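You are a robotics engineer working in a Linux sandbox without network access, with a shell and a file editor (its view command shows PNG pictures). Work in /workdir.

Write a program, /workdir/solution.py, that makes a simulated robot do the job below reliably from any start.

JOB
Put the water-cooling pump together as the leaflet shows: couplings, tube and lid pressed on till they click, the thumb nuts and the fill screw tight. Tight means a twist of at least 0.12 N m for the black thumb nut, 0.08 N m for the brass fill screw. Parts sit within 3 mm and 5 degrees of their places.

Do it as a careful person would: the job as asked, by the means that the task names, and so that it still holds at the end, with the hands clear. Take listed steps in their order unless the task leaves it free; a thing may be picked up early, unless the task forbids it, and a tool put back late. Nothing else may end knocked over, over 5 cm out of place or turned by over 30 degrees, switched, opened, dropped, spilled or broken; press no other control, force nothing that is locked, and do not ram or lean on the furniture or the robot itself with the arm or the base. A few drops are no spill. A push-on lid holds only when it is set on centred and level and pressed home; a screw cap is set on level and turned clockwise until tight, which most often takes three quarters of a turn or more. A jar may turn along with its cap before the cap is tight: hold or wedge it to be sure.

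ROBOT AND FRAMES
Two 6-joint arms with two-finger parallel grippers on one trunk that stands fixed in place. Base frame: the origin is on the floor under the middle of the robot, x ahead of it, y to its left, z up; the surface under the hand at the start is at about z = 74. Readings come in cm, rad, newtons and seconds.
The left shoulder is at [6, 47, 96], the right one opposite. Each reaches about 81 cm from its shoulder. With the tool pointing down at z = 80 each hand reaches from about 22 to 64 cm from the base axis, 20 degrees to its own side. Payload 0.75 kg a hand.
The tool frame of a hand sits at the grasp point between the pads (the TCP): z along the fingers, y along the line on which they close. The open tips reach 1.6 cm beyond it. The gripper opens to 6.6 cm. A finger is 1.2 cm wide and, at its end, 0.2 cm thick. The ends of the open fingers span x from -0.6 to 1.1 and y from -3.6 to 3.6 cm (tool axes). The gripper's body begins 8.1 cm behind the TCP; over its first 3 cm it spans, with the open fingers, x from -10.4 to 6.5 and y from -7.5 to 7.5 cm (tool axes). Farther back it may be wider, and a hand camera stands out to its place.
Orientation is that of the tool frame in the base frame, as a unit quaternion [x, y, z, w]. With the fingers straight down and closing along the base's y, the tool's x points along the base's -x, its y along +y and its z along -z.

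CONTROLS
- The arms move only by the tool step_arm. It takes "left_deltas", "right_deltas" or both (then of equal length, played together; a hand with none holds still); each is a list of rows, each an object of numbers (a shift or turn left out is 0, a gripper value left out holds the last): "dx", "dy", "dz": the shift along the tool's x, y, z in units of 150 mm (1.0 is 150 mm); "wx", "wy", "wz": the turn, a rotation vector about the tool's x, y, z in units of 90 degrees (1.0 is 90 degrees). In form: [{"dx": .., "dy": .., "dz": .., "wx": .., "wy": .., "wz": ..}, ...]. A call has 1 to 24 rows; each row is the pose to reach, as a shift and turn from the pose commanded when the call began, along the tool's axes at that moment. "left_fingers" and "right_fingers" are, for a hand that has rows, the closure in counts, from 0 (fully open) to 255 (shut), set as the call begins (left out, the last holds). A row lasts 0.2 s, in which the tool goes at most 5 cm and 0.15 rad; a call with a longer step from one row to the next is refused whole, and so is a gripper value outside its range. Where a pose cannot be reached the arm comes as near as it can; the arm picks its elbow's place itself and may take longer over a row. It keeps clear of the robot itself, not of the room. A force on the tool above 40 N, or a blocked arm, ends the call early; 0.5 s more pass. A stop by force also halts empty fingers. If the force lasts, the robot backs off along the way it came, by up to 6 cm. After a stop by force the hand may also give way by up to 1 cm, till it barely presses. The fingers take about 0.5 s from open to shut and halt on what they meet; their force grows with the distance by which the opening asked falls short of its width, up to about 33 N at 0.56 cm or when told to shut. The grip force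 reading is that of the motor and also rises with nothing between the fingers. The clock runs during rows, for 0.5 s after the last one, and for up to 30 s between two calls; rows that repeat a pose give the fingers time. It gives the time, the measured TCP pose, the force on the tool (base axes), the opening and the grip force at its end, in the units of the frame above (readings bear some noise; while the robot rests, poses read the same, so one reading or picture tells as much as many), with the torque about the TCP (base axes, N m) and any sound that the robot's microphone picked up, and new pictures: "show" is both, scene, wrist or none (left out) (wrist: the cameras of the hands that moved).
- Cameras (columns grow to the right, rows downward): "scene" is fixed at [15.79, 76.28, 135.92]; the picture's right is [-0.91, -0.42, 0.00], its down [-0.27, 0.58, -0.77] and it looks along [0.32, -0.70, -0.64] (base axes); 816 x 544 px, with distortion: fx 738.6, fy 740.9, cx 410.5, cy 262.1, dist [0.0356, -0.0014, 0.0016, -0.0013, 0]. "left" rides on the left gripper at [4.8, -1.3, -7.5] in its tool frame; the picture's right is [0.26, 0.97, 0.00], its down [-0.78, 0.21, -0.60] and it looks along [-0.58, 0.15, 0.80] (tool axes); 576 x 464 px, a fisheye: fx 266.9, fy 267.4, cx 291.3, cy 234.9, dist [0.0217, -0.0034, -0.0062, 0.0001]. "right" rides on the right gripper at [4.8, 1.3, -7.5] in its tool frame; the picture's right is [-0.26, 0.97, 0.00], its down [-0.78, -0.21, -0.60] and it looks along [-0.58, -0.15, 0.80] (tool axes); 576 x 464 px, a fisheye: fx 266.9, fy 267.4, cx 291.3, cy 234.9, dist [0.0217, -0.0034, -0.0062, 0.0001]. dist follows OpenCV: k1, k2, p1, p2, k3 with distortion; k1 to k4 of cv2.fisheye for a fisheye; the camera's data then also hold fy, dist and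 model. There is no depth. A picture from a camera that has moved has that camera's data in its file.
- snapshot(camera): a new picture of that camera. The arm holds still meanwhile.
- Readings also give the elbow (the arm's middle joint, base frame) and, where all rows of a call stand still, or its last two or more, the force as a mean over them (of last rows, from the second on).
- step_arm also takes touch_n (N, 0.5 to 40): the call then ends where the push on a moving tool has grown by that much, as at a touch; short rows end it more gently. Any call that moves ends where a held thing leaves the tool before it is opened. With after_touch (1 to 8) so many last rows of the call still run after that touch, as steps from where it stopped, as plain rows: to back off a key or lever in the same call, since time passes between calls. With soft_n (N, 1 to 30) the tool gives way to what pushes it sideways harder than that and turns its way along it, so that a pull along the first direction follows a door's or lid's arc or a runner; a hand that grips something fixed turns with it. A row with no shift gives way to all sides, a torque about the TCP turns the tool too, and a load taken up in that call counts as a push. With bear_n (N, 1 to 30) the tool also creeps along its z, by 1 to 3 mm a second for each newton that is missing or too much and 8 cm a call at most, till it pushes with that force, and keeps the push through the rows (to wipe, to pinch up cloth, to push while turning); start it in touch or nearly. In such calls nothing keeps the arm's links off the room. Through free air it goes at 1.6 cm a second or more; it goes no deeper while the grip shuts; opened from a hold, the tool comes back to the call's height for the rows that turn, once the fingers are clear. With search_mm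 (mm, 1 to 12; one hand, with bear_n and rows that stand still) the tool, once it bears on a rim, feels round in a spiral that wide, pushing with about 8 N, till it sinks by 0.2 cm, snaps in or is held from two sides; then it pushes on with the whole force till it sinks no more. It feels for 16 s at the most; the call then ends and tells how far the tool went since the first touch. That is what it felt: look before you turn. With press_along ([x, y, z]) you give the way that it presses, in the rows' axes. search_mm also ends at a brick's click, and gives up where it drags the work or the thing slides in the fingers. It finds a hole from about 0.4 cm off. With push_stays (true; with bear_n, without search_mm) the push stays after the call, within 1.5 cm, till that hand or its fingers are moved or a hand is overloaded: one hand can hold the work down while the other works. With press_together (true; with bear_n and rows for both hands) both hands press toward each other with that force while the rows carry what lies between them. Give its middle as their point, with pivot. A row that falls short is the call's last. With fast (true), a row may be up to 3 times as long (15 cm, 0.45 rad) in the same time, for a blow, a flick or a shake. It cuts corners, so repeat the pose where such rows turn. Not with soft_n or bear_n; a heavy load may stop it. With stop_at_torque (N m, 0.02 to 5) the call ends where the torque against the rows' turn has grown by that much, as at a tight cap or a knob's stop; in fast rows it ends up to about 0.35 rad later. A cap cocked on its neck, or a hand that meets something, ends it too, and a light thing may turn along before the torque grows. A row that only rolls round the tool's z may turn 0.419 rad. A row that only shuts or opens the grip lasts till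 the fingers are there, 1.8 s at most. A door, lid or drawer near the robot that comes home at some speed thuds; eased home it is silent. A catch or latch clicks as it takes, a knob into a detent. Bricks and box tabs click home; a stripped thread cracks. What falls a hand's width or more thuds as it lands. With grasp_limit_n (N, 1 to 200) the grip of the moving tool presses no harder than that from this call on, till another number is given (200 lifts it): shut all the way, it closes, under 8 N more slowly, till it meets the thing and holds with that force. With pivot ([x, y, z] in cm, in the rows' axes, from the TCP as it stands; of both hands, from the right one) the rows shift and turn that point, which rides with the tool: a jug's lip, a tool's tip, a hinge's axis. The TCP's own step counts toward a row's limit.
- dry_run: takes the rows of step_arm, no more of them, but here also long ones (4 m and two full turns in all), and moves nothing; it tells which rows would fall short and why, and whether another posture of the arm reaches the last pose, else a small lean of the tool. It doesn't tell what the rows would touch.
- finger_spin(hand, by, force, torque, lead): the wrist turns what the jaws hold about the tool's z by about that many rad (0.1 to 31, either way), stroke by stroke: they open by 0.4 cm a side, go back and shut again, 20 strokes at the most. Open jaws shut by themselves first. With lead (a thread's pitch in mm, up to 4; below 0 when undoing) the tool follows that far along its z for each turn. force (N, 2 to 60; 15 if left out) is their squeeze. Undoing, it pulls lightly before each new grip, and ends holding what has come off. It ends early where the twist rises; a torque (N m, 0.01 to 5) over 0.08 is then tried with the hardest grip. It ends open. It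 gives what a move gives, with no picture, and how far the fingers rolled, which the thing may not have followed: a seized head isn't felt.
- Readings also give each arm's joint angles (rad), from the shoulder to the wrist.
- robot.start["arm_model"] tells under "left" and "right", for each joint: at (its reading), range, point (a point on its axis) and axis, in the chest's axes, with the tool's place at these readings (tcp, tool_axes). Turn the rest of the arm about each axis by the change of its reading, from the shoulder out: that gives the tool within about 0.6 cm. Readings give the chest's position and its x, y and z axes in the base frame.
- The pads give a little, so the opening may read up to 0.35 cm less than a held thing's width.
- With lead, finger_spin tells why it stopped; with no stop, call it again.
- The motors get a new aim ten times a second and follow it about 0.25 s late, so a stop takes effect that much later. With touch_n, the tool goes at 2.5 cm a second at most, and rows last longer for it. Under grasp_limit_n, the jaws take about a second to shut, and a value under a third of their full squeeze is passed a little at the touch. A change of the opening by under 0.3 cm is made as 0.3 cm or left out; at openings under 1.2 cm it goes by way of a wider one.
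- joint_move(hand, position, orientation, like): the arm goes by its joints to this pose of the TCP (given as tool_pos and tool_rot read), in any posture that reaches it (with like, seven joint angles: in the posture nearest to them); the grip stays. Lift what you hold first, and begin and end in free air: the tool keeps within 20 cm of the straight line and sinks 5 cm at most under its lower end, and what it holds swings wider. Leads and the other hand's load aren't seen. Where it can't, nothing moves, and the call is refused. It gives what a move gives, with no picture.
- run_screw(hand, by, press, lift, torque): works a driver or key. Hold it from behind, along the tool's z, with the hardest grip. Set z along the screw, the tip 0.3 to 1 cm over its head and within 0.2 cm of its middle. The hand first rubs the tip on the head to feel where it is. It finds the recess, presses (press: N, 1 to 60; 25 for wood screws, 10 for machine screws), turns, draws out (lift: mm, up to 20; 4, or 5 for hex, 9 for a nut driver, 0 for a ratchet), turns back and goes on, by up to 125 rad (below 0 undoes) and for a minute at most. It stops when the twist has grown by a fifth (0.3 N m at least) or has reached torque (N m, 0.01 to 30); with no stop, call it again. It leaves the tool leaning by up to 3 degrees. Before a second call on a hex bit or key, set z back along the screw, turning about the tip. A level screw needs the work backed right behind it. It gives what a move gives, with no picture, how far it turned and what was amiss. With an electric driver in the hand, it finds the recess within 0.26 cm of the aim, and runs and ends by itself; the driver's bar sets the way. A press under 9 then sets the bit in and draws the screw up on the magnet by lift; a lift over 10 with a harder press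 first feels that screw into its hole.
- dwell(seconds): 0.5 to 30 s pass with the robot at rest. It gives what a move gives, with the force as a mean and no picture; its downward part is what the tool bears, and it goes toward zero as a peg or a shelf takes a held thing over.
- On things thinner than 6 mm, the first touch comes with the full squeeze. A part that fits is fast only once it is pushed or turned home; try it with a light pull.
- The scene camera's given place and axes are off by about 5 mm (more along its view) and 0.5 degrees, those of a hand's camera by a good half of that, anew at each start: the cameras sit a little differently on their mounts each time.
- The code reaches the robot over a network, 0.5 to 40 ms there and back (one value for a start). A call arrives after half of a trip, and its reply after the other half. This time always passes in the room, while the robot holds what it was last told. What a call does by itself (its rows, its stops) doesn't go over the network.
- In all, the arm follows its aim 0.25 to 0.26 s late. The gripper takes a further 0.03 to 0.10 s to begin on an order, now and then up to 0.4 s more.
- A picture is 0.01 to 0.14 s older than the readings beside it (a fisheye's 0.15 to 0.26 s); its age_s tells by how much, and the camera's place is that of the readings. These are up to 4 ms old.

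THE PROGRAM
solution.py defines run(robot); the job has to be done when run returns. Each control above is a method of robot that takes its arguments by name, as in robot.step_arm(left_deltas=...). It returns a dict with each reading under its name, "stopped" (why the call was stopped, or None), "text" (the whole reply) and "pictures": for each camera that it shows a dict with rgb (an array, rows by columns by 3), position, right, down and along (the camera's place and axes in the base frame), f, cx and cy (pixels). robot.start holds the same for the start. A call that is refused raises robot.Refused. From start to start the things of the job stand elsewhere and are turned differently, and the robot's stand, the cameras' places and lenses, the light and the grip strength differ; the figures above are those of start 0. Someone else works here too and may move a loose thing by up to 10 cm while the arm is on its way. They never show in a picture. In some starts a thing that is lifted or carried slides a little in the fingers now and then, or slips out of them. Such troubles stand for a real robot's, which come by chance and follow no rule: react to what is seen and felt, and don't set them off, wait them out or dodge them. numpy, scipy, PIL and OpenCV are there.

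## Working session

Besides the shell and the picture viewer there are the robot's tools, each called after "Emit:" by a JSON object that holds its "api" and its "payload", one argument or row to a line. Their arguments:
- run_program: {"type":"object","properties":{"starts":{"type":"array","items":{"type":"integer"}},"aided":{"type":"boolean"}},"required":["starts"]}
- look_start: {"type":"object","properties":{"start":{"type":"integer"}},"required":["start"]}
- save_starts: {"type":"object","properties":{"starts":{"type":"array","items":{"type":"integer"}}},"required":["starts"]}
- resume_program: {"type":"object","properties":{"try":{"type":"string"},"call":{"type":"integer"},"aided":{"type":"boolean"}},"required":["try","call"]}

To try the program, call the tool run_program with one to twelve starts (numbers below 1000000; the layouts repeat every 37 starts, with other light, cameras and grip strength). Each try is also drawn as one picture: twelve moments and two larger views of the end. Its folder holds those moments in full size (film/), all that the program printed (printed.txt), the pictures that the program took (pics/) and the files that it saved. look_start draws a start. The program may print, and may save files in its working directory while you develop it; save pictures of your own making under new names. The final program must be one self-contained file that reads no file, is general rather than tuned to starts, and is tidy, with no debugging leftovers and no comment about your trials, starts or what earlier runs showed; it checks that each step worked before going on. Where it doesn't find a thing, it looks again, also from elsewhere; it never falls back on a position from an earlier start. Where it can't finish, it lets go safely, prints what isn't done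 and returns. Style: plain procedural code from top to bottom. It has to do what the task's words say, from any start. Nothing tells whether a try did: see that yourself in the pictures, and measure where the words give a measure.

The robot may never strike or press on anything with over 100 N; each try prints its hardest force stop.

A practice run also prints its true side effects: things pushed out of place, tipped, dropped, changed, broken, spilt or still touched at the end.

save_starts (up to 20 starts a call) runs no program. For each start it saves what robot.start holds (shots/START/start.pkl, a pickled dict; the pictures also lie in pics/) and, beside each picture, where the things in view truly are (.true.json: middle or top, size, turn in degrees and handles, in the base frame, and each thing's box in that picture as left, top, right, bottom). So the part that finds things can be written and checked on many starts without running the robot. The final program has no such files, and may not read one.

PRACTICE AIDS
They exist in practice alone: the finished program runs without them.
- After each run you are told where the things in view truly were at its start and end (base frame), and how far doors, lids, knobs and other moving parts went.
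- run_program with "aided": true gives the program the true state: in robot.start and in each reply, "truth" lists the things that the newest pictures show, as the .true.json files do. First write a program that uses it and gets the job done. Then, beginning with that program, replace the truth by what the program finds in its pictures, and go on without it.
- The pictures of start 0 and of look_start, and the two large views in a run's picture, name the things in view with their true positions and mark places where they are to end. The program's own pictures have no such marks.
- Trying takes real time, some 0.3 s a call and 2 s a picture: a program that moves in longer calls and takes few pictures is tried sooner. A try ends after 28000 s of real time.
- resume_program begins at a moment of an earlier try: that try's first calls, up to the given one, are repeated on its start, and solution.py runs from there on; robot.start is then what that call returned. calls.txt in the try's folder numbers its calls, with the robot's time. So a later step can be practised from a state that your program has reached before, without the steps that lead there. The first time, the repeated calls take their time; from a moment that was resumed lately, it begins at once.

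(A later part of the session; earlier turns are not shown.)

```bash
cd /workdir && cat src/c_vision.py src/f_see.py
```

```text
# ---------------------------------------------------------------- pictures

OPPONENT = np.array([[0.33, 0.34, 0.33], [1.2, -1.2, 0.0], [-0.6, -0.6, 1.2]], np.float32)


def hues(rgb):
    """Brightness, and the logarithms of red and of blue against green."""
    level = np.log(rgb.astype(np.float32) + 8)
    return rgb[..., 1], level[..., 0] - level[..., 1], level[..., 2] - level[..., 1]


def balance(rgb):
    """The gains that give the green mat its usual colour, or None where too little of it shows."""
    coarse = rgb[:385:3, ::3]
    light, red, blue = hues(coarse)
    green = (red + blue < -0.33) & (np.abs(red - blue + 0.15) < 0.4) & (light > 70)
    return MAT / np.median(coarse[green], 0) if green.sum() > 600 else None


def prepare(shot, gain):
    """A camera's reply with its pose, its balanced colours and their gradients."""
    pic = {key: shot[key] for key in ("f", "fy", "cx", "cy", "dist")}
    axes = np.array([shot["right"], shot["down"], shot["along"]]).T
    pic["T"] = frame(shot["position"], Rotation.from_matrix(axes).as_matrix())
    raw = cv2.GaussianBlur(shot["rgb"][:390].astype(np.float32), (0, 0), 0.8)
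    smooth = raw * gain.astype(np.float32)
    glare = np.clip((raw.min(2, keepdims=True) - 200) / 30, 0, 1) * (raw.max(2, keepdims=True) > 248)
    smooth += glare * (smooth.max(2, keepdims=True) - smooth)
    pic["rgb"] = np.clip(smooth, 0, 255).astype(np.uint8)
    colour = smooth @ OPPONENT.T
    colour[..., 1:] = cv2.GaussianBlur(colour[..., 1:], (0, 0), 0.7)
    pic["dx"] = cv2.Sobel(colour, cv2.CV_32F, 1, 0, scale=8).astype(np.int16)
    pic["dy"] = cv2.Sobel(colour, cv2.CV_32F, 0, 1, scale=8).astype(np.int16)
    rows, cols = np.indices(raw.shape[:2])
    radius = np.hypot(cols - pic["cx"], rows - pic["cy"])
    lit = radius < np.percentile(radius[cv2.GaussianBlur(raw.max(2), (0, 0), 2) > 9], 99.5) - 6
    lit[:3] = lit[385:] = lit[:, :3] = lit[:, -3:] = False
    pic["free"] = lit.astype(np.uint8)
    return pic


def fisheye(k, angle):
    """How much the lens stretches an angle from its axis."""
    t = angle * angle
    return 1 + t * (k[0] + t * (k[1] + t * (k[2] + t * k[3])))


def project(pic, points):
    v = (np.asarray(points, float) - pic["T"][:3, 3]) @ pic["T"][:3, :3]
    r = np.hypot(v[..., 0], v[..., 1]) + 1e-9
    angle = np.minimum(np.arctan2(r, v[..., 2]), 1.45)
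    return v[..., :2] * (angle * fisheye(pic["dist"], angle) / r)[..., None] * [pic["f"], pic["fy"]] + [pic["cx"], pic["cy"]]


def rays(pic, pixels):
    """Unit directions, in the base frame, of these pixels."""
    xy = (np.asarray(pixels, float) - [pic["cx"], pic["cy"]]) / [pic["f"], pic["fy"]]
    angle = r = np.linalg.norm(xy, axis=-1, keepdims=True) + 1e-9
    for _ in range(5):
        angle = r / fisheye(pic["dist"], angle)
    return np.concatenate([xy / r * np.sin(angle), np.cos(angle)], -1) @ pic["T"][:3, :3].T


def on_level(pic, pixels, z):
    d, eye = rays(pic, pixels), pic["T"][:3, 3]
    return eye + d * ((z - eye[2]) / np.minimum(d[..., 2:], -0.02))


def sample(image, pixels, mode=cv2.INTER_LINEAR):
    grid = np.asarray(pixels, np.float32)
    grid = grid.reshape(-1, grid.shape[-2] if grid.ndim > 2 else 1, 2)
    out = cv2.remap(image, grid, None, mode, borderValue=0)
    return out.reshape(np.shape(pixels)[:-1] + image.shape[2:])


def is_free(pic, pixels):
    return sample(pic["free"], pixels, cv2.INTER_NEAREST) > 0


# ---------------------------------------------------------------- models against pictures

def cast(shape, eye, d):
    """Distance, solid and outward normal where rays from eye first meet a shape (own axes)."""
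    depth, which, normal = np.full(len(d), np.inf), np.full(len(d), -1), np.zeros((len(d), 3))
    d = np.where(np.abs(d) < 1e-9, 1e-9, d)
    flat = d[:, 0] ** 2 + d[:, 1] ** 2

    def keep(t, ok, index, normal_of):
        hit = np.flatnonzero(ok & (t < depth) & (t > 0))
        if len(hit):
            depth[hit], which[hit], normal[hit] = t[hit], index, normal_of(hit)

    for i, s in enumerate(shape):
        if "low" in s:
            a, b = (s["low"] - eye) / d, (s["high"] - eye) / d
            near = np.minimum(a, b)
            t, side = near.max(1), near.argmax(1)
            keep(t, t < np.maximum(a, b).min(1), i, lambda h: -np.eye(3)[side[h]] * np.sign(d[h]))
            continue
        o = eye[:2] - s["xy"]
        z0, z1 = s["z"]
        along = d[:, :2] @ o
        for radius, sign in ((s["r"], -1), (s["bore"], 1)):
            if radius and z1 > z0:
                disc = along ** 2 - flat * (o @ o - radius ** 2)
                t = (-along + sign * np.sqrt(np.maximum(disc, 0))) / flat
                z = eye[2] + t * d[:, 2]
                keep(t, (disc > 0) & (z >= z0) & (z <= z1), i,
                     lambda h: np.c_[-sign * (o + t[h, None] * d[h, :2]) / radius, np.zeros(len(h))])
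        if eye[2] > z1 or eye[2] < z0:
            up = eye[2] > z1
            t = ((z1 if up else z0) - eye[2]) / d[:, 2]
            r2 = o @ o + 2 * t * along + t * t * flat
            keep(t, (r2 <= s["r"] ** 2) & (r2 >= s["bore"] ** 2), i, lambda h: Z if up else -Z)
    return depth, which, normal


def outline(shape, eye, step):
    """Points and tangents along every rim, corner and silhouette line of a shape."""
    points, tangents = [], []

    def line(a, b):
        n = int(np.clip(norm(b - a) / step, 2, 40))
        points.append(a + np.outer((np.arange(n) + 0.5) / n, b - a))
        tangents.append(np.tile(unit(b - a), (n, 1)))

    for s in shape:
        if "low" in s:
            ends = np.array([s["low"], s["high"]])
            for axis in range(3):
                for i, j in ((0, 0), (0, 1), (1, 0), (1, 1)):
                    a = ends[0].copy()
                    a[(axis + 1) % 3], a[(axis + 2) % 3] = ends[i, (axis + 1) % 3], ends[j, (axis + 2) % 3]
                    b = a.copy()
                    b[axis] = ends[1, axis]
                    line(a, b)
            continue
        z0, z1 = s["z"]
        for radius in (s["r"], s["bore"]):
            for z in {z0, z1} if radius else ():
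                n = int(np.clip(2 * np.pi * radius / step, 10, 90))
                t = np.arange(n) * 2 * np.pi / n
                c, n_sin = np.cos(t), np.sin(t)
                points.append(np.c_[s["xy"][0] + radius * c, s["xy"][1] + radius * n_sin, np.full(n, z)])
                tangents.append(np.c_[-n_sin, c, np.zeros(n)])
        o = eye[:2] - s["xy"]
        if norm(o) > s["r"] and z1 - z0 > 0.25:
            for sign in (-1, 1):
                xy = s["xy"] + s["r"] * way(heading(o) + sign * np.arccos(s["r"] / norm(o)))[:2]
                line(np.r_[xy, z0], np.r_[xy, z1])
    return np.vstack(points), np.vstack(tangents)


def paint(eye, d, things):
    """Distance, thing, expected colour and glossiness along rays through (shape, pose) things."""
    depth, owner = np.full(len(d), np.inf), np.full(len(d), -1)
    colour, gloss = np.tile(MAT, (len(d), 1)), np.zeros(len(d))
    if "mat" in STATE and len(d):
        colour[on_mat(eye + d * ((TABLE - eye[2]) / np.minimum(d[:, 2:], -0.02))) <= 0] = BESIDE_MAT
    for k, (shape, T) in enumerate(things):
        t, which, normal = cast(shape, at(inv(T), eye), d @ T[:3, :3])
        hit = np.flatnonzero(t < depth)
        looks = np.array([LOOKS[s["look"]] for s in shape])[which[hit]]
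        up = np.clip(normal[hit] @ T[2, :3], 0, 1)[:, None]
        colour[hit] = looks[:, :3] * up + looks[:, 3:6] * (1 - up)
        depth[hit], owner[hit], gloss[hit] = t[hit], k, looks[:, 6]
    return depth, owner, colour, gloss


def edges(pic, shape, T, others=(), spacing=3.0):
    """The model's edge points that this picture should show, with the colour step across each."""
    if callable(shape):
        return shape(pic, T)
    eye = pic["T"][:3, 3]
    local, tangent = outline(shape, at(inv(T), eye), spacing * norm(T[:3, 3] - eye) / pic["f"])
    points = at(T, local)
    pixels = project(pic, points)
    inside = is_free(pic, pixels)
    total = len(points)
    local, points, pixels, tangent = local[inside], points[inside], pixels[inside], tangent[inside]
    distance = np.linalg.norm(points - eye, axis=1)
    d = unit(points - eye)
    across = unit(np.cross(d, tangent @ T[:3, :3].T)) / pic["f"]
    probes = np.vstack([unit(d + k * across) for k in (0.05, -0.05, 1.2, -1.2)])
    depth, owner, colour, gloss = (v.reshape((4, len(d)) + v.shape[1:])
                                   for v in paint(eye, probes, [(shape, T), *others]))
    seen = ((owner[:2] == 0) & (np.abs(depth[:2] - distance) < 0.03 + 0.012 * distance)).any(0)
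    seen &= depth[:2].min(0) > distance - 0.03 - 0.012 * distance
    step = (colour[2] - colour[3]) @ OPPONENT.T
    contrast = np.linalg.norm(step, axis=1)
    seen &= (contrast > 9) & (np.abs(colour[0] - colour[1]).sum(1) > 8)
    normal = project(pic, eye + d + across) - pixels
    along = project(pic, points + 0.01 * tangent @ T[:3, :3].T) - pixels
    perp = unit(along[:, ::-1] * [1, -1])
    normal = perp * np.sign((perp * normal).sum(1, keepdims=True))
    found = {"local": local, "pixels": pixels, "normal": normal, "step": unit(step),
             "contrast": contrast, "gloss": np.maximum(gloss[2:].max(0), colour[2:].max((0, 2)) < 60)}
    found = {key: v[seen] for key, v in found.items()}
    found["inside"] = inside.sum() / total
    return found


def response(pic, e, pixels):
    """How well the gradient at pixels (edge point by candidate) agrees with each expected step."""
    dx, dy = sample(pic["dx"], pixels) / np.float32(64), sample(pic["dy"], pixels) / np.float32(64)
    nx, ny = e["normal"][:, 0, None, None], e["normal"][:, 1, None, None]
    g, sideways = dx * nx + dy * ny, dx * ny - dy * nx
    step, gloss = e["step"][:, None, :], e["gloss"][:, None]
    match = (g * step).sum(2)
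    match += gloss * (np.abs(g[..., 0]) * np.maximum(np.abs(step[..., 0]), 0.5) - g[..., 0] * step[..., 0])
    return match - 0.5 * np.linalg.norm(sideways, axis=2)


def agreement(e, match):
    return np.clip(match / (1.0 + 0.035 * e["contrast"][:, None]), 0, 1)


def slide(pic, shape, T, reach, others=()):
    """The best score of the model within reach pixels of T, and T swung about the camera to it."""
    e = edges(pic, shape, T, others, spacing=4.0)
    if len(e["local"]) < 10:
        return 0.0, T
    e = {key: v[::1 + len(e["local"]) // 160] for key, v in e.items() if key != "inside"}
    ticks = np.arange(-reach, reach + 0.1, 1.5)
    shifts = np.stack(np.meshgrid(ticks, ticks), -1).reshape(-1, 2)
    score = agreement(e, response(pic, e, e["pixels"][:, None] + shifts)).mean(0)
    best = np.argmax(score - 0.03 * (shifts ** 2).sum(1) / reach ** 2)
    middle = e["pixels"].mean(0)
    swing = align(rays(pic, middle), rays(pic, middle + shifts[best]))
    eye, centre = pic["T"][:3, 3], at(T, e["local"].mean(0))
    return float(score[best]), shifted(T, eye + swing @ (centre - eye) - centre)


def measure(pic, e, T, reach):
    """Offsets along each edge point's normal to the edge that the picture shows, with weights."""
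    pixels = project(pic, at(T, e["local"]))
    ticks = np.arange(-reach - 0.5, reach + 0.51, 0.5)
    match = response(pic, e, pixels[:, None] + ticks[:, None] * e["normal"][:, None])
    peak = (match[:, 1:-1] >= match[:, :-2]) & (match[:, 1:-1] > match[:, 2:])
    enough = 2.0 + 0.08 * e["contrast"][:, None]
    rank = np.where(peak, np.tanh(match[:, 1:-1] / enough), -1) * (1 - 0.35 * (ticks[1:-1] / reach) ** 2)
    k, i = np.arange(len(pixels)), rank.argmax(1) + 1
    a, b, c = match[k, i - 1], match[k, i], match[k, i + 1]
    offset = ticks[i] + 0.25 * np.clip((a - c) / np.minimum(a - 2 * b + c, -1e-6), -1, 1)
    weight = agreement(e, b[:, None])[:, 0] ** 2 * peak[k, i - 1]
    return pixels, offset, weight


def fit(pic, shape, T, prior, others=(), reaches=(6, 3, 2)):
    """Pose of a shape from its edges. prior: pose, centre and covariance of shift and turn.

    Returns the pose, a score from 0 to 1, the number of edge points and the pose's covariance.
    """
    T0, centre0, cov = prior
    middle = at(inv(T0), centre0)
    stiffness = np.linalg.inv(cov)
    H = stiffness
    for reach in reaches:
        e = edges(pic, shape, T, others)
        if len(e["local"]) < 10:
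            return T, 0.0, 0, cov
        for _ in range(3):
            pixels, offset, weight = measure(pic, e, T, reach)
            points, centre = at(T, e["local"]), at(T, middle)
            slope = np.stack([((project(pic, points + 0.01 * a) - pixels) * e["normal"]).sum(1) / 0.01
                              for a in (X, Y, Z)], 1)
            J = np.c_[slope, np.cross(points - centre, slope)]
            back = np.r_[centre0 - centre, rotvec(T0[:3, :3] @ T[:3, :3].T)]
            weight *= min(1.0, 60 / (weight.sum() + 1e-6)) / 0.6 ** 2
            twist = np.zeros(6)
            for scale in (0.7 * reach, 0.4 * reach, 0.3 * reach):
                w = weight / (1 + ((offset - J @ twist) / scale) ** 2) ** 2
                H = (J.T * w) @ J + stiffness
                twist = np.linalg.solve(H, (J.T * w) @ offset + stiffness @ back)
            T = twisted(T, twist, centre)
    _, offset, weight = measure(pic, e, T, 2)
    score = float(np.mean(np.sqrt(weight) * np.clip(1.75 - np.abs(offset), 0, 1)))
    return T, score, len(offset), np.linalg.inv(H)


def finger_edges(width):
    """The outline of both finger tips at this opening, as a model in the tool frame."""
    def model(pic, T):
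        local, tangent, inner = [], [], []
        for side in (1, -1):
            mirror, out = np.array([1, side, 1]), np.array([0, width / 2, 0])
            for a, b, count, start, end in FINGER_LINES:
                a, b = (np.array(a) + out) * mirror, (np.array(b) + out) * mirror
                local += list(a + np.outer(np.linspace(start, end, count), b - a))
                tangent += [unit(b - a)] * count
                inner += [(np.array([0, 0.5, -1]) + out) * mirror] * count
        local, n = np.array(local), len(local)
        pixels = project(pic, at(T, local))
        normal = unit((project(pic, at(T, local + 0.01 * np.array(tangent))) - pixels)[:, ::-1] * [1, -1])
        normal *= np.sign(((pixels - project(pic, at(T, inner))) * normal).sum(1, keepdims=True))
        return {"local": local, "pixels": pixels, "normal": normal, "step": np.tile(X, (n, 1)),
                "contrast": np.full(n, 80.0), "gloss": np.zeros(n), "inside": 1.0}
    return model


def hull_mask(pic, points, grow):
    """The pixels covered by the convex body with these corners."""
    points = np.asarray(points, float)
    k = np.linspace(0, 1, 6)[:, None, None, None]
    dense = (points[:, None] * k + points[None] * (1 - k)).reshape(-1, 3)
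    mask = np.zeros(pic["free"].shape, np.uint8)
    hull = cv2.convexHull(np.round(project(pic, dense)).astype(np.int32))
    cv2.fillConvexPoly(mask, hull, 1)
    if grow:
        cv2.polylines(mask, [hull], True, 1, 2 * grow)
    return mask > 0


def hide_fingers(pic, tool, width):
    for side in (1, -1):
        for piece, grow in zip(FINGER_BODIES, (3, 6, 6)):
            corners = (np.array(piece) + [0, width / 2, 0]) * [1, side, 1]
            pic["free"][hull_mask(pic, at(tool, corners), grow)] = 0


# ---------------------------------------------------------------- the things on the table

TABLE = 74.0
THINGS = {}
MOUNTED = {}
LAST_SEEN = {}


def kind(name):
    return name.rstrip("0123456789 ")


def raised(shape, offset):
    return [{**s, "low": s["low"] + offset, "high": s["high"] + offset} if "low" in s else
            {**s, "xy": s["xy"] + offset[:2], "z": (s["z"][0] + offset[2], s["z"][1] + offset[2])} for s in shape]


def shape_of(name):
    """A thing's solids; the body's include every part that is mounted on it."""
    parts = MOUNTED.items() if name == "body" else ()
    return SHAPES[kind(name)] + [s for part, seat in parts for s in raised(SHAPES[kind(part)], seat)]


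def bounds(shape):
    """Middle and radius of a ball around a shape."""
    low = np.min([s["low"] if "low" in s else np.r_[s["xy"] - s["r"], s["z"][0]] for s in shape], 0)
    high = np.max([s["high"] if "low" in s else np.r_[s["xy"] + s["r"], s["z"][1]] for s in shape], 0)
    return (low + high) / 2, norm(high - low) / 2


def middle(name, T=None):
    return at(THINGS[name] if T is None else T, bounds(shape_of(name))[0])


def forget(name):
    LAST_SEEN[name] = THINGS.pop(name)
    for arm in ARM.values():
        if arm["held"] == name:
            arm["held"] = None


def around(T, centre, sideways, height, tilt, turn):
    return T, centre, np.diag([sideways, sideways, height, tilt, tilt, turn]) ** 2


def neighbours(pic, name, T):
    """The other things that overlap this one in the picture."""
    eye, near = pic["T"][:3, 3], []

    def cone(thing, pose):
        ray = middle(thing, pose) - eye
        return ray, np.arcsin(min(1.0, bounds(shape_of(thing))[1] / norm(ray)))

    ray, size = cone(name, T)
    for thing, pose in THINGS.items():
        other_ray, other_size = cone(thing, pose)
        if thing != name and angle_between(ray, other_ray) < size + other_size:
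            near.append((shape_of(thing), pose))
    return near


def develop(hand, shot):
    gain = balance(shot["rgb"])
    if gain is not None:
        ARM[hand]["gain"] = gain
    return prepare(shot, ARM[hand]["gain"])


def look(hand):
    """A picture from the hand's camera, placed by the calibrated arm, with the fingers blanked."""
    arm = ARM[hand]
    time.sleep(0.5)  # a picture is older than the readings beside it, so the arm has to be at rest
    pic = develop(hand, call("snapshot", camera=hand)["pictures"][hand])
    pic.update(hand=hand, q=arm["q"], T=tool(hand) @ arm["mount"])
    hide_fingers(pic, tool(hand), arm["width"])
    return pic


def in_view(hand, T, points):
    """Which points the hand's camera would see, past the open fingers, with the tool at T."""
    camera = {**ARM[hand]["camera"], "T": T @ ARM[hand]["mount"]}
    return is_free(camera, project(camera, points))


def find_mount(hand, shot):
    """Where the camera sits on the hand, from the open fingertips in its picture."""
    pic, T, model = develop(hand, shot), forward(hand, ARM[hand]["q"]), finger_edges(ARM[hand]["width"])
    prior = around(T, pic["T"][:3, 3], 0.25, 0.25, 0.005, 0.005)
    T, score, _, _ = fit(pic, model, slide(pic, model, T, 20)[1], prior, reaches=(8, 4, 2))
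    hide_fingers(pic, T, ARM[hand]["width"])
    pic["free"] = cv2.erode(pic["free"], np.ones((21, 21), np.uint8))
    ARM[hand]["camera"] = {key: pic[key] for key in ("f", "fy", "cx", "cy", "dist", "free")}
    coarse = np.indices(pic["free"].shape)[::-1, ::2, ::2].transpose(1, 2, 0) + 0.5
    ARM[hand]["camera"]["rays"] = rays({**pic, "T": frame()}, coarse)
    return score, inv(T) @ pic["T"]


def refit(pic, name, T, spread, reach=0):
    """Pose, score, edge count and covariance of a thing that is about at T."""
    shape, near = shape_of(name), neighbours(pic, name, T)
    prior = around(T, middle(name, T), *spread)
    if reach:
        T = slide(pic, shape, T, reach, near)[1]
    return fit(pic, shape, T, prior, near)
```

```bash
cd /workdir && cat src/h_afind.py hx.py vw.py
```

```text
# ---------------------------------------------------------------- finding things

# The colour that marks a thing, the heights on its axis where that shows, its least and greatest area (cm2).
MARKS = {
    "body": ("black", (2.8,), 35, 170), "top": ("white", (1.8,), 30, 130),
    "fitting holder": ("pink", (0.4,), 30, 110), "seal holder": ("pink", (0.7,), 15, 75),
    "lid": ("black", (1.3,), 7, 34), "impeller": ("yellow", (1.9,), 2, 16), "screw": ("yellow", (1.2,), 1, 8),
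    "strainer": ("blue", (0.6, 2.8, 5.3), 0.5, 12), "ring": ("red", (0.2,), 1.5, 14), "nut": ("black", (0.7,), 1, 5.5),
    "tube": ("black", (0.6,), 2, 26), "coupling": ("grey", (1.6,), 0.3, 8),
}
SHOWS_AS = {"black": set(LOOKS), "grey": set(LOOKS), "white": set(LOOKS) - {"black"}, "pink": {"pink"}, "red": {"red"},
            "yellow": {"orange", "brown", "brass"}, "blue": {"blue", "mesh"}}
LANDMARKS = ("body", "top", "fitting holder", "seal holder", "lid", "impeller")
# Poses of the left hand that show the table (x, y, z, yaw, pitch); the right hand's are their mirror images.
SURVEY = [(28, 16, 89, -30, -15), (30, 24, 100, 0, 5), (32, 32, 90, 60, -10), (38, 40, 91, -20, 10),
          (38, 34, 89, -120, -15), (46, 34, 93, -90, 0), (50, 26, 89, -50, -15), (44, 10, 89, -150, -15),
          (40, 10, 92, 0, 15), (49, 10, 89, 60, -15)]
CONVINCING = {**dict.fromkeys(MARKS, 0.68), "tube": 0.52, "coupling": 0.5}
LEAFLET = [box(0.3, 44, 0, 30.6, "white")]
CELLS = np.stack(np.meshgrid(np.arange(10, 90, 0.5), np.arange(-60, 60, 0.5), TABLE), -1)[:, :, 0]


def colour_mask(pic, colour):
    light, red, blue = hues(pic["rgb"])
    neutral = (np.abs(red) < 0.2) & (np.abs(blue) < 0.12)
    mask = {"green": (np.abs(red + 0.32) < 0.1) & (np.abs(blue + 0.17) < 0.08) & (light > 75),
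            "black": (pic["rgb"].max(2) < np.where(red + blue < -0.38, 36, 80)) & (red < 0.25) & (np.abs(blue) < 0.4),
            "white": neutral & (light > 140), "grey": neutral & (light > 85),
            "pink": (red > 0.15) & (blue > -0.12), "red": (red > 0.6) & (blue > -0.25),
            "yellow": blue < -0.4, "blue": (blue > 0.22) & (red < -0.25)}[colour]
    return mask.astype(np.uint8) & pic["free"]


def covered(pic, things):
    """The pixels in which these (shape, pose) things show."""
    grid, eye = ARM[pic["hand"]]["camera"]["rays"], pic["T"][:3, 3]
    d = grid.reshape(-1, 3) @ pic["T"][:3, :3].T
    hit = np.zeros(len(d), np.uint8)
    for shape, T in things:
        centre, radius = bounds(shape)
        ray = at(T, centre) - eye
        near = np.flatnonzero(d @ ray > np.sqrt(ray @ ray - radius ** 2) if norm(ray) > radius else hit == 0)
        hit[near[cast(shape, at(inv(T), eye), d[near] @ T[:3, :3])[0] < np.inf]] = 1
    return cv2.resize(cv2.dilate(hit.reshape(grid.shape[:2]), np.ones((3, 3))), pic["free"].shape[::-1]) > 0


def blobs(pic, colour, anywhere):
    """The pixel lists of the patches of a colour that no known thing accounts for."""
    mask = cv2.morphologyEx(colour_mask(pic, colour), cv2.MORPH_CLOSE, np.ones((3, 3)))
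    known = [([s for s in shape_of(name) if s["look"] in SHOWS_AS[colour]], T) for name, T in THINGS.items()]
    mask[covered(pic, [thing for thing in known if thing[0]] + list(OBSTACLES.values()))] = 0
    _, labels, stats, _ = cv2.connectedComponentsWithStats(mask)
    green = colour_mask(pic, "green")
    for i in np.flatnonzero(stats[1:, cv2.CC_STAT_AREA] > 15) + 1:
        patch = (labels == i).astype(np.uint8)
        rim = (cv2.dilate(patch, np.ones((15, 15))) - patch) & pic["free"]
        if anywhere or (rim & green).sum() > 0.2 * rim.sum():
            yield np.argwhere(patch)[:, ::-1]


def orientations(name, stances, axis):
    """The ways in which a thing may rest whose patch is longest along this heading."""
    turns = [spin(axis + yaw) for yaw in YAWS]
    upright = {"body": [turns[i] for i in (0, 1, 11, 12, 13, 23)], "top": turns[::12], "fitting holder": turns[::12],
               "seal holder": turns[:12]}.get(name, turns[:1])
    lying = [] if name == "ring" else [R @ rot(90 * DEG * X) for R in turns]
    return [R for s in stances for R in {1: upright, 0: lying, -1: [R @ rot(np.pi * X) for R in upright]}[s]]


def guesses(pic, name, stances, spread, anywhere=False):
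    """Score, pose and covariance of each patch of a picture that could be this thing."""
    colour, heights, least, most = MARKS[kind(name)]
    if name == "body" and "top" in MOUNTED:
        colour, heights, least, most = "white", (5.8,), 20, 170
    eye, found = pic["T"][:3, 3], []
    for pixels in blobs(pic, colour, anywhere):
        points = on_level(pic, pixels, TABLE + heights[0])
        centre, scatter = points.mean(0), np.cov(points[:, :2].T)
        reach = norm(centre - eye)
        beside = "mat" in STATE and on_mat(centre[None])[0] < -9
        if beside or not (least < len(pixels) * (reach / pic["f"]) ** 2 < most and reach < 46 and 12 < centre[0] < 78):
            continue
        tries = []
        for R, height in itertools.product(orientations(name, stances, heading(np.linalg.eigh(scatter)[1][:, 1])), heights):
            P = resting(name, R, centre)
            mark = at(P, height * Z)
            P = shifted(P, on_level(pic, project(pic, centre), mark[2]) - mark)
            tries.append(slide(pic, shape_of(name), P, max(3, 0.5 * np.sqrt(scatter.trace()) * pic["f"] / reach)))
        for _, P in sorted(tries, key=lambda t: -t[0])[:3]:
            P, score, count, cov = refit(pic, name, resting(name, P[:3, :3], middle(name, P)), spread)
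            if score > 0.5 and count > 14:
                found.append((score * count / (count + 5), P, cov))
    return sorted(found, key=lambda f: -f[0])


def shows(pic, name, T):
    """Whether most of a thing at T would be in the picture, and near enough."""
    points = at(T, thing_points(name)[::3, :3])
    return norm(middle(name, T) - pic["T"][:3, 3]) < 44 and is_free(pic, project(pic, points)).mean() > 0.6


def examine(pics, name, T):
    """How well all pictures bear out a thing at T, and the pose that they agree on."""
    views = [pic for pic in pics if shows(pic, name, T)]
    for reach in (4, 0):
        fits = [refit(pic, name, T, (0.25, 0.08, 0.005, 0.1), reach) for pic in views]
        fits = [f for f in fits if f[2] > 10]
        if not fits:
            return 0.0, T
        weights = np.array([f[2] * f[1] ** 4 + 1e-9 for f in fits])
        twist = weights @ np.array([gap(T, f[0]) for f in fits]) / weights.sum()
        T = twisted(T, twist * [1, 1, 0, 0, 0, 1], T[:3, 3])
    counts = np.sqrt([f[2] for f in fits])
    return (counts @ [f[1] for f in fits] + 0.45 * 3) / (counts.sum() + 3), T


def identify(pics, names, stances, anywhere):
    """Enters things of one kind where the pictures show them best."""
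    name, tried = names[0], []
    found = [g for pic in pics for g in guesses(pic, name, stances, (0.5, 0.08, 0.005, 0.15), anywhere)]
    for _, P, _ in sorted(found, key=lambda f: -f[0]):
        P = resting(name, P[:3, :3], middle(name, P))
        if len(tried) < 8 + 4 * len(names) and all(norm(gap(t[0], P) * [1, 1, 1, 2, 2, 2]) > 0.8 for t in tried):
            tried.append((P, *examine(pics, name, P)))
    for _, score, P in sorted(tried, key=lambda t: -t[1] - 0.04 * (stance(t[2]) == stances[0])):
        note("seen", name, score, middle(name, P), P[:3, 2])
        if names and score > CONVINCING[kind(name)] and room(scenery(), P, np.r_[middle(name, frame()), 0][None]) > 0.5:
            THINGS[names.pop(0)] = P


def calibrate(pics):
    """Finds the large things, and from them the errors of both arms."""
    sightings, poses = [], {}
    for name in LANDMARKS:
        found = [(pic, *g) for pic in pics for g in guesses(pic, name, (1,), (2, 1, 0.06, 0.1))[:1] if g[0] > 0.65]
        groups = [[f for f in found if norm(gap(g[2], f[2]) * [1, 1, 0, 0, 0, 4]) < 5] for g in found]
        group = max(groups, key=lambda g: sum(f[1] ** 4 for f in g), default=[])
        note("landmark", name, len(found), len(group), [round(f[1], 2) for f in group])
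        if group:
            P = max(group, key=lambda f: f[1])[2]
            poses[name] = frame(np.r_[P[:2, 3], TABLE], spin(heading(P[:3, 0])))
            sightings += [sighting(pic, name, T, cov) for pic, _, T, cov in group]
    for reach in (12, 5, None):
        THINGS.update(adjust(sightings, poses, HANDS))
        poses, sightings = dict(THINGS), []
        for pic in pics:
            arm = ARM[pic["hand"]]
            pic["T"] = forward(pic["hand"], pic["q"] + arm["zero"]) @ arm["mount"]
            for name in (name for name in poses if reach and shows(pic, name, poses[name])):
                T, score, count, cov = refit(pic, name, poses[name], (2, 1, 0.06, 0.08), reach)
                if score > 0.7 and count > 25:
                    sightings.append(sighting(pic, name, T, cov))


def table_map(pics, colour):
    """For each cell of the table, the share of the pictures that show it in this colour."""
    hits, views = np.zeros(CELLS.shape[:2]), np.full(CELLS.shape[:2], 0.01)
    for pic in pics:
        pixels = project(pic, CELLS)
        seen = is_free(pic, pixels) & (np.linalg.norm(CELLS - pic["T"][:3, 3], axis=2) < 60)
        hits += seen * sample(colour_mask(pic, colour), pixels, cv2.INTER_NEAREST)
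        views += seen
    return (hits / views).astype(np.float32)


def cell(image, points):
    return sample(image, np.clip((points[..., :2] - CELLS[0, 0, :2]) / 0.5, 0, np.array(image.shape[::-1]) - 1))


def on_mat(points):
    """How far these points are inside the mat's border."""
    return cell(STATE["mat"], points)


def map_table(pics):
    """Finds the border of the mat, and the leaflet that leans behind the work."""
    green, white = table_map(pics, "green"), table_map(pics, "white")
    _, labels, stats, _ = cv2.connectedComponentsWithStats(cv2.erode((green > 0.4).astype(np.uint8), np.ones((3, 3))))
    mat = np.argwhere(labels == 1 + stats[1:, cv2.CC_STAT_AREA].argmax())[:, ::-1]
    inside = cv2.fillConvexPoly(np.zeros(green.shape, np.uint8), cv2.convexHull(mat.astype(np.int32)), 1)
    depth, beyond = (cv2.distanceTransform(mask, cv2.DIST_L2, 5) for mask in (inside, 1 - inside))
    STATE["mat"] = 0.5 * (depth - beyond + 1)
    feet, best = CELLS[40:-40, 70:150].reshape(-1, 3), (0.25, None)
    for yaw in np.arange(-30, 31, 1.5) * DEG:
        line = feet[:, None] + np.outer(np.arange(-20.5, 21), way(yaw + 90 * DEG))
        score = (cell(green, line - 0.8 * way(yaw)) * cell(white, line + 0.8 * way(yaw))).mean(1)
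        best = max(best, (score.max(), frame(feet[score.argmax()], spin(yaw) @ nod(30 * DEG))), key=lambda b: b[0])
    note("leaflet", best[0], best[1] is not None and best[1][:3, 3])
    if best[1] is not None:
        OBSTACLES["leaflet"] = (LEAFLET, best[1])


def inventory(pics, thorough=True):
    """Enters every thing that is neither known nor mounted."""
    if "ring" not in THINGS and "ring" not in MOUNTED and "seal holder" in THINGS:
        score, P = examine(pics, "ring", shifted(THINGS["seal holder"], 1.33 * Z))
        if score > 0.68:
            THINGS["ring"] = P
    for anywhere, part in itertools.product((False, True)[:1 + thorough], MARKS):
        names = [name for name in missing() if kind(name) == part]
        if names:
            lost = names[0] in LAST_SEEN
            usual = stance(LAST_SEEN[names[0]]) if lost else int(part not in ("tube", "coupling"))
            others = [s for s in (1, 0, -1) if s != usual and (anywhere or lost) and names[0] in SEATS]
            identify(pics, names, [usual] + others, anywhere)


def missing():
    return [name for name in ("body", "fitting holder", "seal holder", *SEATS) if name not in {**THINGS, **MOUNTED}]
"""Dev harness: runs src/ with logging, truth comparisons and checkpoints."""
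import glob,pickle,sys,time,os,traceback
SRC=os.environ.get('SRC','/workdir/src')
for f in sorted(glob.glob(SRC+'/[a-y]_*.py')): exec(compile(open(f).read(),f,'exec'))
np.set_printoptions(suppress=True,precision=2,linewidth=200)
N=[0];TRUTH={'all':[],'now':[]};LOOKLOG=[];MOVELOG=[];OUT=[None];LAST={}
KIND={'pump body':'body','orange impeller':'impeller','red seal ring':'ring','white pump top':'top','blue strainer':'strainer','black thumb nut':'nut','chrome hose coupling':'coupling','clear reservoir tube':'tube','black reservoir lid':'lid','brass fill screw':'screw','fitting holder':'fitting holder','seal holder':'seal holder'}
def log(*a):
    if OUT[0] is None: OUT[0]=open('log.txt','a')
    print(f"{N[0]:4d}",*[round(float(x),2) if isinstance(x,(float,np.floating)) else x for x in a],file=OUT[0],flush=True)
note=log
_print=print
def print(*a,**k):
    if 'file' in k: return _print(*a,**k)
    log('PRINT',*a);LAST.setdefault('msgs',[]).append(f"{N[0]} "+' '.join(map(str,a)))
_call=call
def call(control,**a):
    N[0]+=1;r=_call(control,**a);LAST['r']=r;LAST['t']=r.get('t',LAST.get('t'))
    if r.get('truth') and control=='snapshot':
        TRUTH['now']=r['truth']
        for t in r['truth']:
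            if t['name']=='pump body': TRUTH['b']=t
    extra=[l for l in r['text'].split('\n') if l and not l.startswith(('t:','left_','right_','chest','left joints','right joints','truth','stops so far'))]
    if control=='step_arm' and (extra or r['stopped']) and not any('torque grew' in x for x in extra): log('  >',[x[:200] for x in extra] or r['stopped'])
    if control=='step_arm':
        h='left' if 'left_deltas' in a else 'right';MOVELOG.append((N[0],h,ARM[h]['q'].copy(),ARM[h]['force'].copy(),ARM[h]['width'],ARM[h]['held']))
    return r
def truth_of(name):
    C=[t for t in TRUTH['now'] if KIND.get(t['name'])==kind(name)]
    return min(C,key=lambda t:norm(np.array(t['centre'])-middle(name))) if C and name in THINGS else None
def seen(tag,name,*a):
    fresh=LAST['r'].get('pictures')
    if not fresh and tag in SNAP and TRUTH['now']: call('snapshot',camera=STATE['busy']);fresh=True
    t=truth_of(name) if fresh else None;s=''
    if t and 'b' in TRUTH:
        b=TRUTH['b'];B=frame(b['centre'][:2]+[74],spin(b['yaw']*DEG));p=at(inv(B),t['centre'][:2]+[t['foot_top_z'][0]])-SEATS[name]
        e=tool(STATE['busy'])[:3,:3].T@THINGS['body'][:3,:3]@(offset(name)-p)
        s=f"TRUE {p} tilt {t['tilt']} yaw {t['yaw']-b['yaw']:.0f} ERR {e} {STATE['busy']}"
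    log(tag,name,offset(name),*a,s)
SNAP=set()
def draw(pic,items,z=2,gamma=.7):
    im=(255*(pic['rgb'][...,::-1]/255.)**gamma).astype(np.uint8)
    im=cv2.resize(im,None,fx=z,fy=z,interpolation=cv2.INTER_CUBIC)
    for k,(sh,T) in enumerate(items):
        e=edges(pic,sh,T,[it for j,it in enumerate(items) if j!=k])
        for u in e['pixels']: cv2.circle(im,tuple(((u+.5)*z-.5).round().astype(int)),1 if z>2 else 0,(255,0,255) if k==0 else (0,255,255),-1)
    return im
def show(pic,*names):
    for d in LOOKLOG[::-1]:
        if d['n']==pic['n']: d.update(after={k:v.copy() for k,v in THINGS.items()},names=names);break
_look=look
def look(h):
    pic=_look(h);a=ARM[h];pic['n']=N[0];shot=LAST['r']['pictures'][h]
    os.makedirs('raw',exist_ok=True);cv2.imwrite(f'raw/{N[0]:04d}.png',shot['rgb'][:390,:,::-1],[cv2.IMWRITE_PNG_COMPRESSION,1])
    LOOKLOG.append(dict(n=N[0],hand=h,shot={k:v for k,v in shot.items() if k!='rgb'},T=pic['T'],q=a['q'].copy(),tool=tool(h),w=a['width'],held=a['held'],gain=a['gain'],grip=a.get('grip'),taken=a.get('taken'),things={k:v.copy() for k,v in THINGS.items()},mounted=dict(MOUNTED),truth=LAST['r'].get('truth')))
    return pic
def state(): return (ARM,THINGS,MOUNTED,LAST_SEEN,OBSTACLES,FAILED,N,TRUTH)
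def save_logs(): pickle.dump((LOOKLOG,MOVELOG),open('logs.pkl','wb'))
def mark(name):
    log('=====',name,'t',LAST['t'],'cpu',time.process_time());os.makedirs('ck',exist_ok=True)
    pickle.dump((state(),{k:v for k,v in STATE.items() if k!='robot'}),open(f"ck/{N[0]}_{LAST['t']:.1f}_{ARM['left']['q'].sum()+ARM['right']['q'].sum():.3f}.pkl",'wb'));save_logs()
def restore(f):
    old,st=pickle.load(open(f,'rb'));STATE.update(st)
    for a,b in zip(state(),old): a.clear();a.update(b) if isinstance(a,dict) else a.extend(b)
def resume(robot):
    STATE['robot']=robot;s=robot.start;LAST['t']=s['t'];LAST['r']=s
    for f in sorted(glob.glob('/workdir/runs/*/ck/*.pkl'),key=lambda f:abs(float(os.path.basename(f).split('_')[1])-s['t']))[:20]:
        restore(f)
        if all(norm(forward(h,ARM[h]['q'])[:3,3]-s[h+'_tool_pos'])<.1 for h in HANDS): log('resumed',f);return
    raise SystemExit('no checkpoint')
def main(robot,upto=None):
    try:
        if robot.start['t']>0: resume(robot);assemble();finish()
        else: run(robot)
    except Exception: log('CRASH',traceback.format_exc());_print(traceback.format_exc()[-400:])
    save_logs();log('END t',LAST['t'],'cpu',time.process_time())
    _print(len(MOUNTED),'mounted;',len(LAST.get('msgs',[]))-1,'mishaps')
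def raw(run,n,after=True):
    if LAST.get('run')!=run:
        LAST['run']=run;LAST['looks']=pickle.load(open(f'/workdir/runs/{run}/logs.pkl','rb'))[0]
        restore(max(glob.glob(f'/workdir/runs/{run}/ck/*.pkl'),key=lambda f:int(os.path.basename(f).split('_')[0])))
    d=min(LAST['looks'],key=lambda d:abs(d['n']-n));rgb=cv2.imread(f"/workdir/runs/{run}/raw/{d['n']:04d}.png")[...,::-1]
    pic=prepare({**d['shot'],'rgb':rgb},d['gain']);pic.update(T=d['T'],hand=d['hand'],q=d['q'],n=d['n']);hide_fingers(pic,d['tool'],d['w'])
    THINGS.clear();THINGS.update(d.get('after',d['things']) if after else d['things']);MOUNTED.clear();MOUNTED.update(d['mounted'])
    ARM[d['hand']].update(q=d['q'],width=d['w'],held=d['held'],grip=d['grip'],taken=d['taken']);return pic,d
# vw.py RUN n[:name[:crop]] ...  -> v/a.png
from hx import *
import hx
hx.note=lambda *a:None
ims=[];run=sys.argv[1]
for a in sys.argv[2:]:
    if '_start' in a: run=a;continue
    a=a.split(':');pic,d=raw(run,int(a[0]));names=[a[1]] if len(a)>1 and a[1] else list(d.get('names',[]))
    names=[n for n in names if n in THINGS];crop=int(a[2]) if len(a)>2 else (260 if names else 0)
    z=480/crop if crop else 480/576
    im=draw(pic,[(shape_of(n),THINGS[n]) for n in names],z=z)
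    if crop: im=cv2.getRectSubPix(im,(480,400),tuple(map(float,np.clip(project(pic,middle(names[0])) if names else np.array([288,130.]),[0,crop*.41],576)*z)))
    else: im=cv2.copyMakeBorder(im,0,400-im.shape[0],0,480-im.shape[1],0)
    cv2.putText(im,f"{run[4:]} {d['n']} {' '.join(names)}",(5,15),0,.5,(0,255,255),1);ims.append(im)
n=min(len(ims),3)
while len(ims)%n: ims.append(ims[0]*0)
cv2.imwrite('v/a.png',np.vstack([np.hstack(ims[i:i+n]) for i in range(0,len(ims),n)]))
```

```bash
cd /workdir && ls runs | tail -12 && wc -l runs/040_start7/log.txt && grep -n "=====\|END\|PRINT" runs/040_start7/log.txt | cut -c1-160; nproc; free -g
```

```text
037_start123
037_start125
037_start130
037_start131
037_start132
037_start133
037_start136
038_start2
038_start27
038_start7
039_start7
040_start7
399 runs/040_start7/log.txt
2: 127 ===== top t 231.3 cpu 0.22
19: 168 ===== nut 1 t 294.1 cpu 1.25
56: 306 ===== nut 2 t 557.3 cpu 3.56
90: 433 ===== nut 3 t 801.5 cpu 5.44
130: 585 ===== nut 4 t 1100.6 cpu 8.17
170: 736 ===== coupling 1 t 1394.8 cpu 10.67
189: 777 PRINT coupling 1: the coupling 1 has slid in the fingers
190: 779 ===== coupling 1 t 1468.8 cpu 11.92
204: 805 PRINT coupling 1: the coupling 1 has slid in the fingers
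205: 807 ===== coupling 1 t 1523.6 cpu 23.34
244: 880 ===== coupling 2 t 1635.2 cpu 36.44
275: 947 ===== strainer t 1747.6 cpu 38.44
294: 985 ===== tube t 1800.4 cpu 39.62
331:1075 ===== lid t 1946.7 cpu 42.64
359:1141 ===== screw t 2046.9 cpu 44.43
398:1276 PRINT The pump is assembled.
399:1276 END t 2282.5 cpu 47.12
2
               total        used        free      shared  buff/cache   available
Mem:               3           0           3           0           0           3
Swap:              0           0           0
```

```bash
cd /workdir && awk '/===== nut 2/,/===== nut 3/' runs/040_start7/log.txt | cut -c1-200; awk '/===== coupling 1/,/===== coupling 2/' runs/040_start7/log.txt | cut -c1-220
```

```text
 306 ===== nut 2 t 557.3 cpu 3.56
 307 bring nut 2 left [25.02  5.69 75.85]
 311 check nut 2 0.94 60 [ 0.11 -0.16 -0.01  0.   -0.   -0.  ]
 316 took nut 2 1.46 1.55
 318 grip nut 2 0.9 [-0.    0.02 -0.04 -0.   -0.01 -0.  ] 1.46
 323 grip nut 2 0.82 [-0.02  0.03  0.01 -0.    0.   -0.  ] 1.46
 323 pump 0.95 365 [-0.05  0.01  0.05  0.    0.    0.  ]
 325 grip nut 2 0.86 [-0.01  0.03 -0.02  0.    0.01 -0.  ] 1.46
 325 pump 0.91 369 [-0.01  0.    0.01 -0.   -0.   -0.  ]
 325 lined nut 2 [-0.08 -0.03  1.07] TRUE [-0.07 -0.09  1.06] tilt 1 yaw 77 ERR [-0.01  0.05 -0.01] left
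 329 grip nut 2 0.88 [-0.02  0.04  0.02  0.    0.02 -0.  ] 1.46
 329 pump 0.91 372 [ 0.02  0.02 -0.01  0.    0.    0.  ]
 329 lined nut 2 [-0.08  0.19  0.95] TRUE [-0.17  0.12  0.96] tilt 1 yaw 77 ERR [-0.1   0.05  0.01] left
 331 grip nut 2 0.83 [-0.01  0.03 -0.01  0.    0.01 -0.  ] 1.46
 331 pump 0.92 376 [-0.01 -0.01 -0.    0.    0.   -0.  ]
 331 lined nut 2 [0.04 0.01 1.02] TRUE [ 0.03 -0.09  0.96] tilt 2 yaw 77 ERR [-0.04  0.09 -0.05] left
 333 sunk nut 2 [-0.04  0.02  0.55] TRUE [0.03 0.01 0.36] tilt 6 yaw -272 ERR [ 0.06  0.03 -0.19] left
 335 pulled nut 2 [-0.04 -0.    0.52] [-0.04 -0.    0.01] [ 0.3 -1.8 -2.2] 
 344 stroke nut 2 [-0. -0. -0.] 1.79 5.63 False 1.4 TRUE [0.1  0.   0.36] tilt 0 yaw -194 ERR [0.06 0.08 0.36] left
 353 stroke nut 2 [-0. -0. -0.] 2.69 5.63 False 1.4 TRUE [-0.03  0.01  0.36] tilt 0 yaw -151 ERR [-0.01 -0.03  0.36] left
 357 pump 0.85 459 [-0.05 -0.08  0.02 -0.   -0.   -0.02]
 361 stroke nut 2 [ 0.11 -0.18 -0.03] 3.58 5.63 False 1.46 TRUE [0.   0.   0.26] tilt 0 yaw -110 ERR [ 0.08 -0.2   0.29] left
 370 stroke nut 2 [ 0.11 -0.18 -0.03] 4.06 3.0 False 1.48 TRUE [-0.04  0.08  0.26] tilt 0 yaw 82 ERR [0.03 0.31 0.28] left
 377 stroke nut 2 [ 0.11 -0.18 -0.03] 4.54 3.0 False 1.43 TRUE [ 0.06 -0.01  0.16] tilt 0 yaw -85 ERR [-0.02  0.18  0.19] left
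 381 pump 0.82 446 [-0.31 -0.14  0.02 -0.   -0.   -0.05]
 386 stroke nut 2 [ 0.36 -0.78 -0.04] 5.01 2.99 False 1.48 TRUE [ 0.05 -0.04  0.16] tilt 0 yaw -255 ERR [-0.04  0.8   0.2 ] left
 393 stroke nut 2 [ 0.36 -0.78 -0.04] 5.49 2.99 False 1.48 TRUE [0.01 0.07 0.06] tilt 0 yaw -67 ERR [-0.05  0.91  0.1 ] left
 400 stroke nut 2 [ 0.36 -0.78 -0.04] 5.97 3.0 False 1.48 TRUE [0.01 0.07 0.16] tilt 0 yaw -234 ERR [-0.04  0.92  0.2 ] left
 404 pump 0.81 425 [-0.45 -0.23  0.    0.   -0.   -0.04]
 409 stroke nut 2 [ 0.75 -1.46 -0.04] 6.44 3.0 False 1.46 TRUE [-0.01 -0.06 -0.04] tilt 0 yaw -43 ERR [ 0.02  1.59 -0.  ] left
 418 stroke nut 2 [ 0.75 -1.46 -0.04] 6.92 2.98 True 1.4 TRUE [0.   0.03 0.06] tilt 0 yaw -214 ERR [-0.03  1.67  0.09] left
 425 stroke nut 2 [ 0.75 -1.46 -0.04] 7.03 0.7 True 1.46 TRUE [-0.01 -0.06 -0.04] tilt 0 yaw -214 ERR [-1.21 -1.03 -0.  ] left
 433 pump 0.87 584 [-0.31 -0.41 -0.03  0.    0.   -0.04]
 433 left nut 2 [-0.02  0.02  0.15] 1.0 1.0 [ 0.   -0.02  1.  ] TRUE [-0.01 -0.06 -0.04] tilt 0 yaw -214 ERR [ 0.04  0.07 -0.19] left
 433 ===== nut 3 t 801.5 cpu 5.44
 736 ===== coupling 1 t 1394.8 cpu 10.67
 737 relay coupling 1 left [50.13  9.3  76.04] 0 0 [45.92 24.51 74.89]
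 740 check coupling 1 0.59 127 [ 0.1   0.09 -0.   -0.   -0.01  0.03]
 740 flipped 0.52
 746 took coupling 1 1.66 1.75
 748 rival 0.76 [-0.04  0.05  0.05 -0.   -0.05  0.01]
 748 grip coupling 1 0.7 [-0.    0.05  0.01 -0.   -0.02  0.  ] 1.66
 751 rival 0.69 [-0.04  0.01  0.05 -0.   -0.04  0.01]
 751 grip coupling 1 0.66 [-0.01 -0.    0.02 -0.   -0.02  0.01] 1.66
 753 down coupling 1 [ 0.14 -0.08 -0.03 -0.01 -0.01  0.  ]
 760 check coupling 1 0.64 126 [ 0.16  0.14 -0.03  0.01  0.    0.01]
 760 flipped 0.49
 761 relay coupling 1 left [44.88 26.66 75.64] -34 0 [45. 26. 74.]
 766 check coupling 1 0.46 102 [ 0.07  0.09  0.   -0.   -0.    0.03]
 766 flipped 0.38
 771 took coupling 1 1.64 1.75
 773 rival 0.88 [-0.03  0.08 -0.11 -0.    0.13  0.01]
 773 grip coupling 1 0.88 [0. 0. 0. 0. 0. 0.] 1.64
 777 grip coupling 1 0.79 [ 0.   -0.03  0.02  0.    0.   -0.02] 1.64
 777 PRINT coupling 1: the coupling 1 has slid in the fingers
 779 ===== coupling 1 t 1468.8 cpu 11.92
 783 rival 0.75 [-0.01 -0.08  0.03  0.   -0.03 -0.03]
 783 grip coupling 1 0.73 [ 0.02 -0.09 -0.01  0.   -0.   -0.04] 1.64
 785 down coupling 1 [ 0.21 -0.15 -0.03 -0.   -0.01  0.  ]
 792 check coupling 1 0.63 89 [ 0.11 -0.07 -0.05 -0.01 -0.01  0.  ]
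 792 flipped 0.41
 793 relay coupling 1 left [45.97 25.44 75.63] -34 0 [45. 26. 74.]
 796 check coupling 1 0.51 101 [ 0.03  0.06  0.03  0.01  0.01 -0.02]
 796 flipped 0.42
 800 took coupling 1 1.64 1.75
 802 rival 0.73 [-0.23  0.05  0.22 -0.   -0.07  0.  ]
 802 grip coupling 1 0.67 [-0.05  0.02  0.03 -0.    0.    0.  ] 1.64
 805 rival 0.74 [ 0.03  0.01 -0.08  0.    0.15 -0.02]
 805 grip coupling 1 0.74 [0. 0. 0. 0. 0. 0.] 1.64
 805 PRINT coupling 1: the coupling 1 has slid in the fingers
 807 ===== coupling 1 t 1523.6 cpu 23.34
 810 rival 0.77 [-0.02  0.02  0.05 -0.   -0.04  0.01]
 810 grip coupling 1 0.72 [ 0.02  0.02 -0.02 -0.   -0.    0.01] 1.64
 812 down coupling 1 [ 0.26  0.02 -0.04 -0.   -0.01 -0.  ]
 819 check coupling 1 0.62 88 [ 0.11 -0.07 -0.02 -0.   -0.01 -0.04]
 819 flipped 0.38
 820 relay coupling 1 left [45.98 25.53 75.64] -34 0 [45. 26. 74.]
 823 check coupling 1 0.53 101 [-0.04 -0.05 -0.03 -0.   -0.01  0.03]
 823 flipped 0.34
 828 took coupling 1 1.64 1.75
 830 rival 0.81 [ 0.01  0.01 -0.06  0.    0.12 -0.01]
 830 grip coupling 1 0.68 [-0.06  0.02  0.02 -0.    0.01  0.  ] 1.64
 833 rival 0.74 [-0.02  0.02  0.    0.    0.13 -0.02]
 833 grip coupling 1 0.6 [-0.1   0.01  0.08  0.   -0.   -0.  ] 1.64
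 835 down coupling 1 [ 0.05 -0.18  0.09 -0.   -0.   -0.  ]
 842 check coupling 1 0.73 144 [ 0.02  0.18  0.04  0.   -0.   -0.  ]
 842 flipped 0.36
 843 bring coupling 1 left [45.37 25.83 78.04]
 847 check coupling 1 0.77 83 [-0.06 -0.08  0.01 -0.    0.   -0.  ]
 847 flipped 0.49
 853 took coupling 1 0.96 1.05
 855 rival 0.79 [-0.09  0.04  0.31  0.    0.02 -0.  ]
 855 grip coupling 1 0.74 [-0.02  0.    0.04  0.    0.   -0.  ] 0.96
 860 rival 0.8 [-0.04  0.04  0.18  0.    0.01 -0.  ]
 860 grip coupling 1 0.77 [-0.01  0.02  0.04 -0.    0.   -0.  ] 0.96
 860 pump 0.91 398 [ 0.01 -0.03  0.02 -0.    0.   -0.  ]
 864 rival 0.84 [-0.08  0.07  0.3  -0.    0.02 -0.  ]
 864 grip coupling 1 0.77 [-0.02  0.02  0.03 -0.   -0.   -0.  ] 0.96
 864 pump 0.9 397 [-0.01  0.03  0.02  0.   -0.    0.  ]
 864 lined coupling 1 [-0.06  0.06  1.04] TRUE [0.08 0.06 1.08] tilt 1 yaw -31 ERR [-0.13 -0.03  0.04] left
 866 rival 0.82 [-0.07  0.06  0.26 -0.    0.02 -0.  ]
 866 grip coupling 1 0.78 [-0.01  0.02  0.03 -0.    0.   -0.  ] 0.96
 866 pump 0.9 374 [ 0.01 -0.09  0.01 -0.    0.    0.  ]
 866 lined coupling 1 [0.04 0.   1.08] TRUE [ 0.09 -0.04  1.08] tilt 1 yaw -31 ERR [-0.04 -0.05 -0.  ] left
 868 sunk coupling 1 [-0.01 -0.05  0.54] TRUE [-0.   -0.06  0.58] tilt 1 yaw -31 ERR [-0.   -0.01  0.04] left
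 872   > ['heard: snap']
 872 pressed 15 [ 2.2 -2.3 14.1] True
 880 pump 0.86 664 [-0.02  0.05 -0.02  0.   -0.   -0.  ]
 880 left coupling 1 [-0.12 -0.04 -0.45] 0.68 0.77 [0.01 0.05 1.  ] TRUE [ 0.09 -0.04 -0.02] tilt 4 yaw -32 ERR [-0.22 -0.05  0.42] left
 880 ===== coupling 2 t 1635.2 cpu 36.44
```

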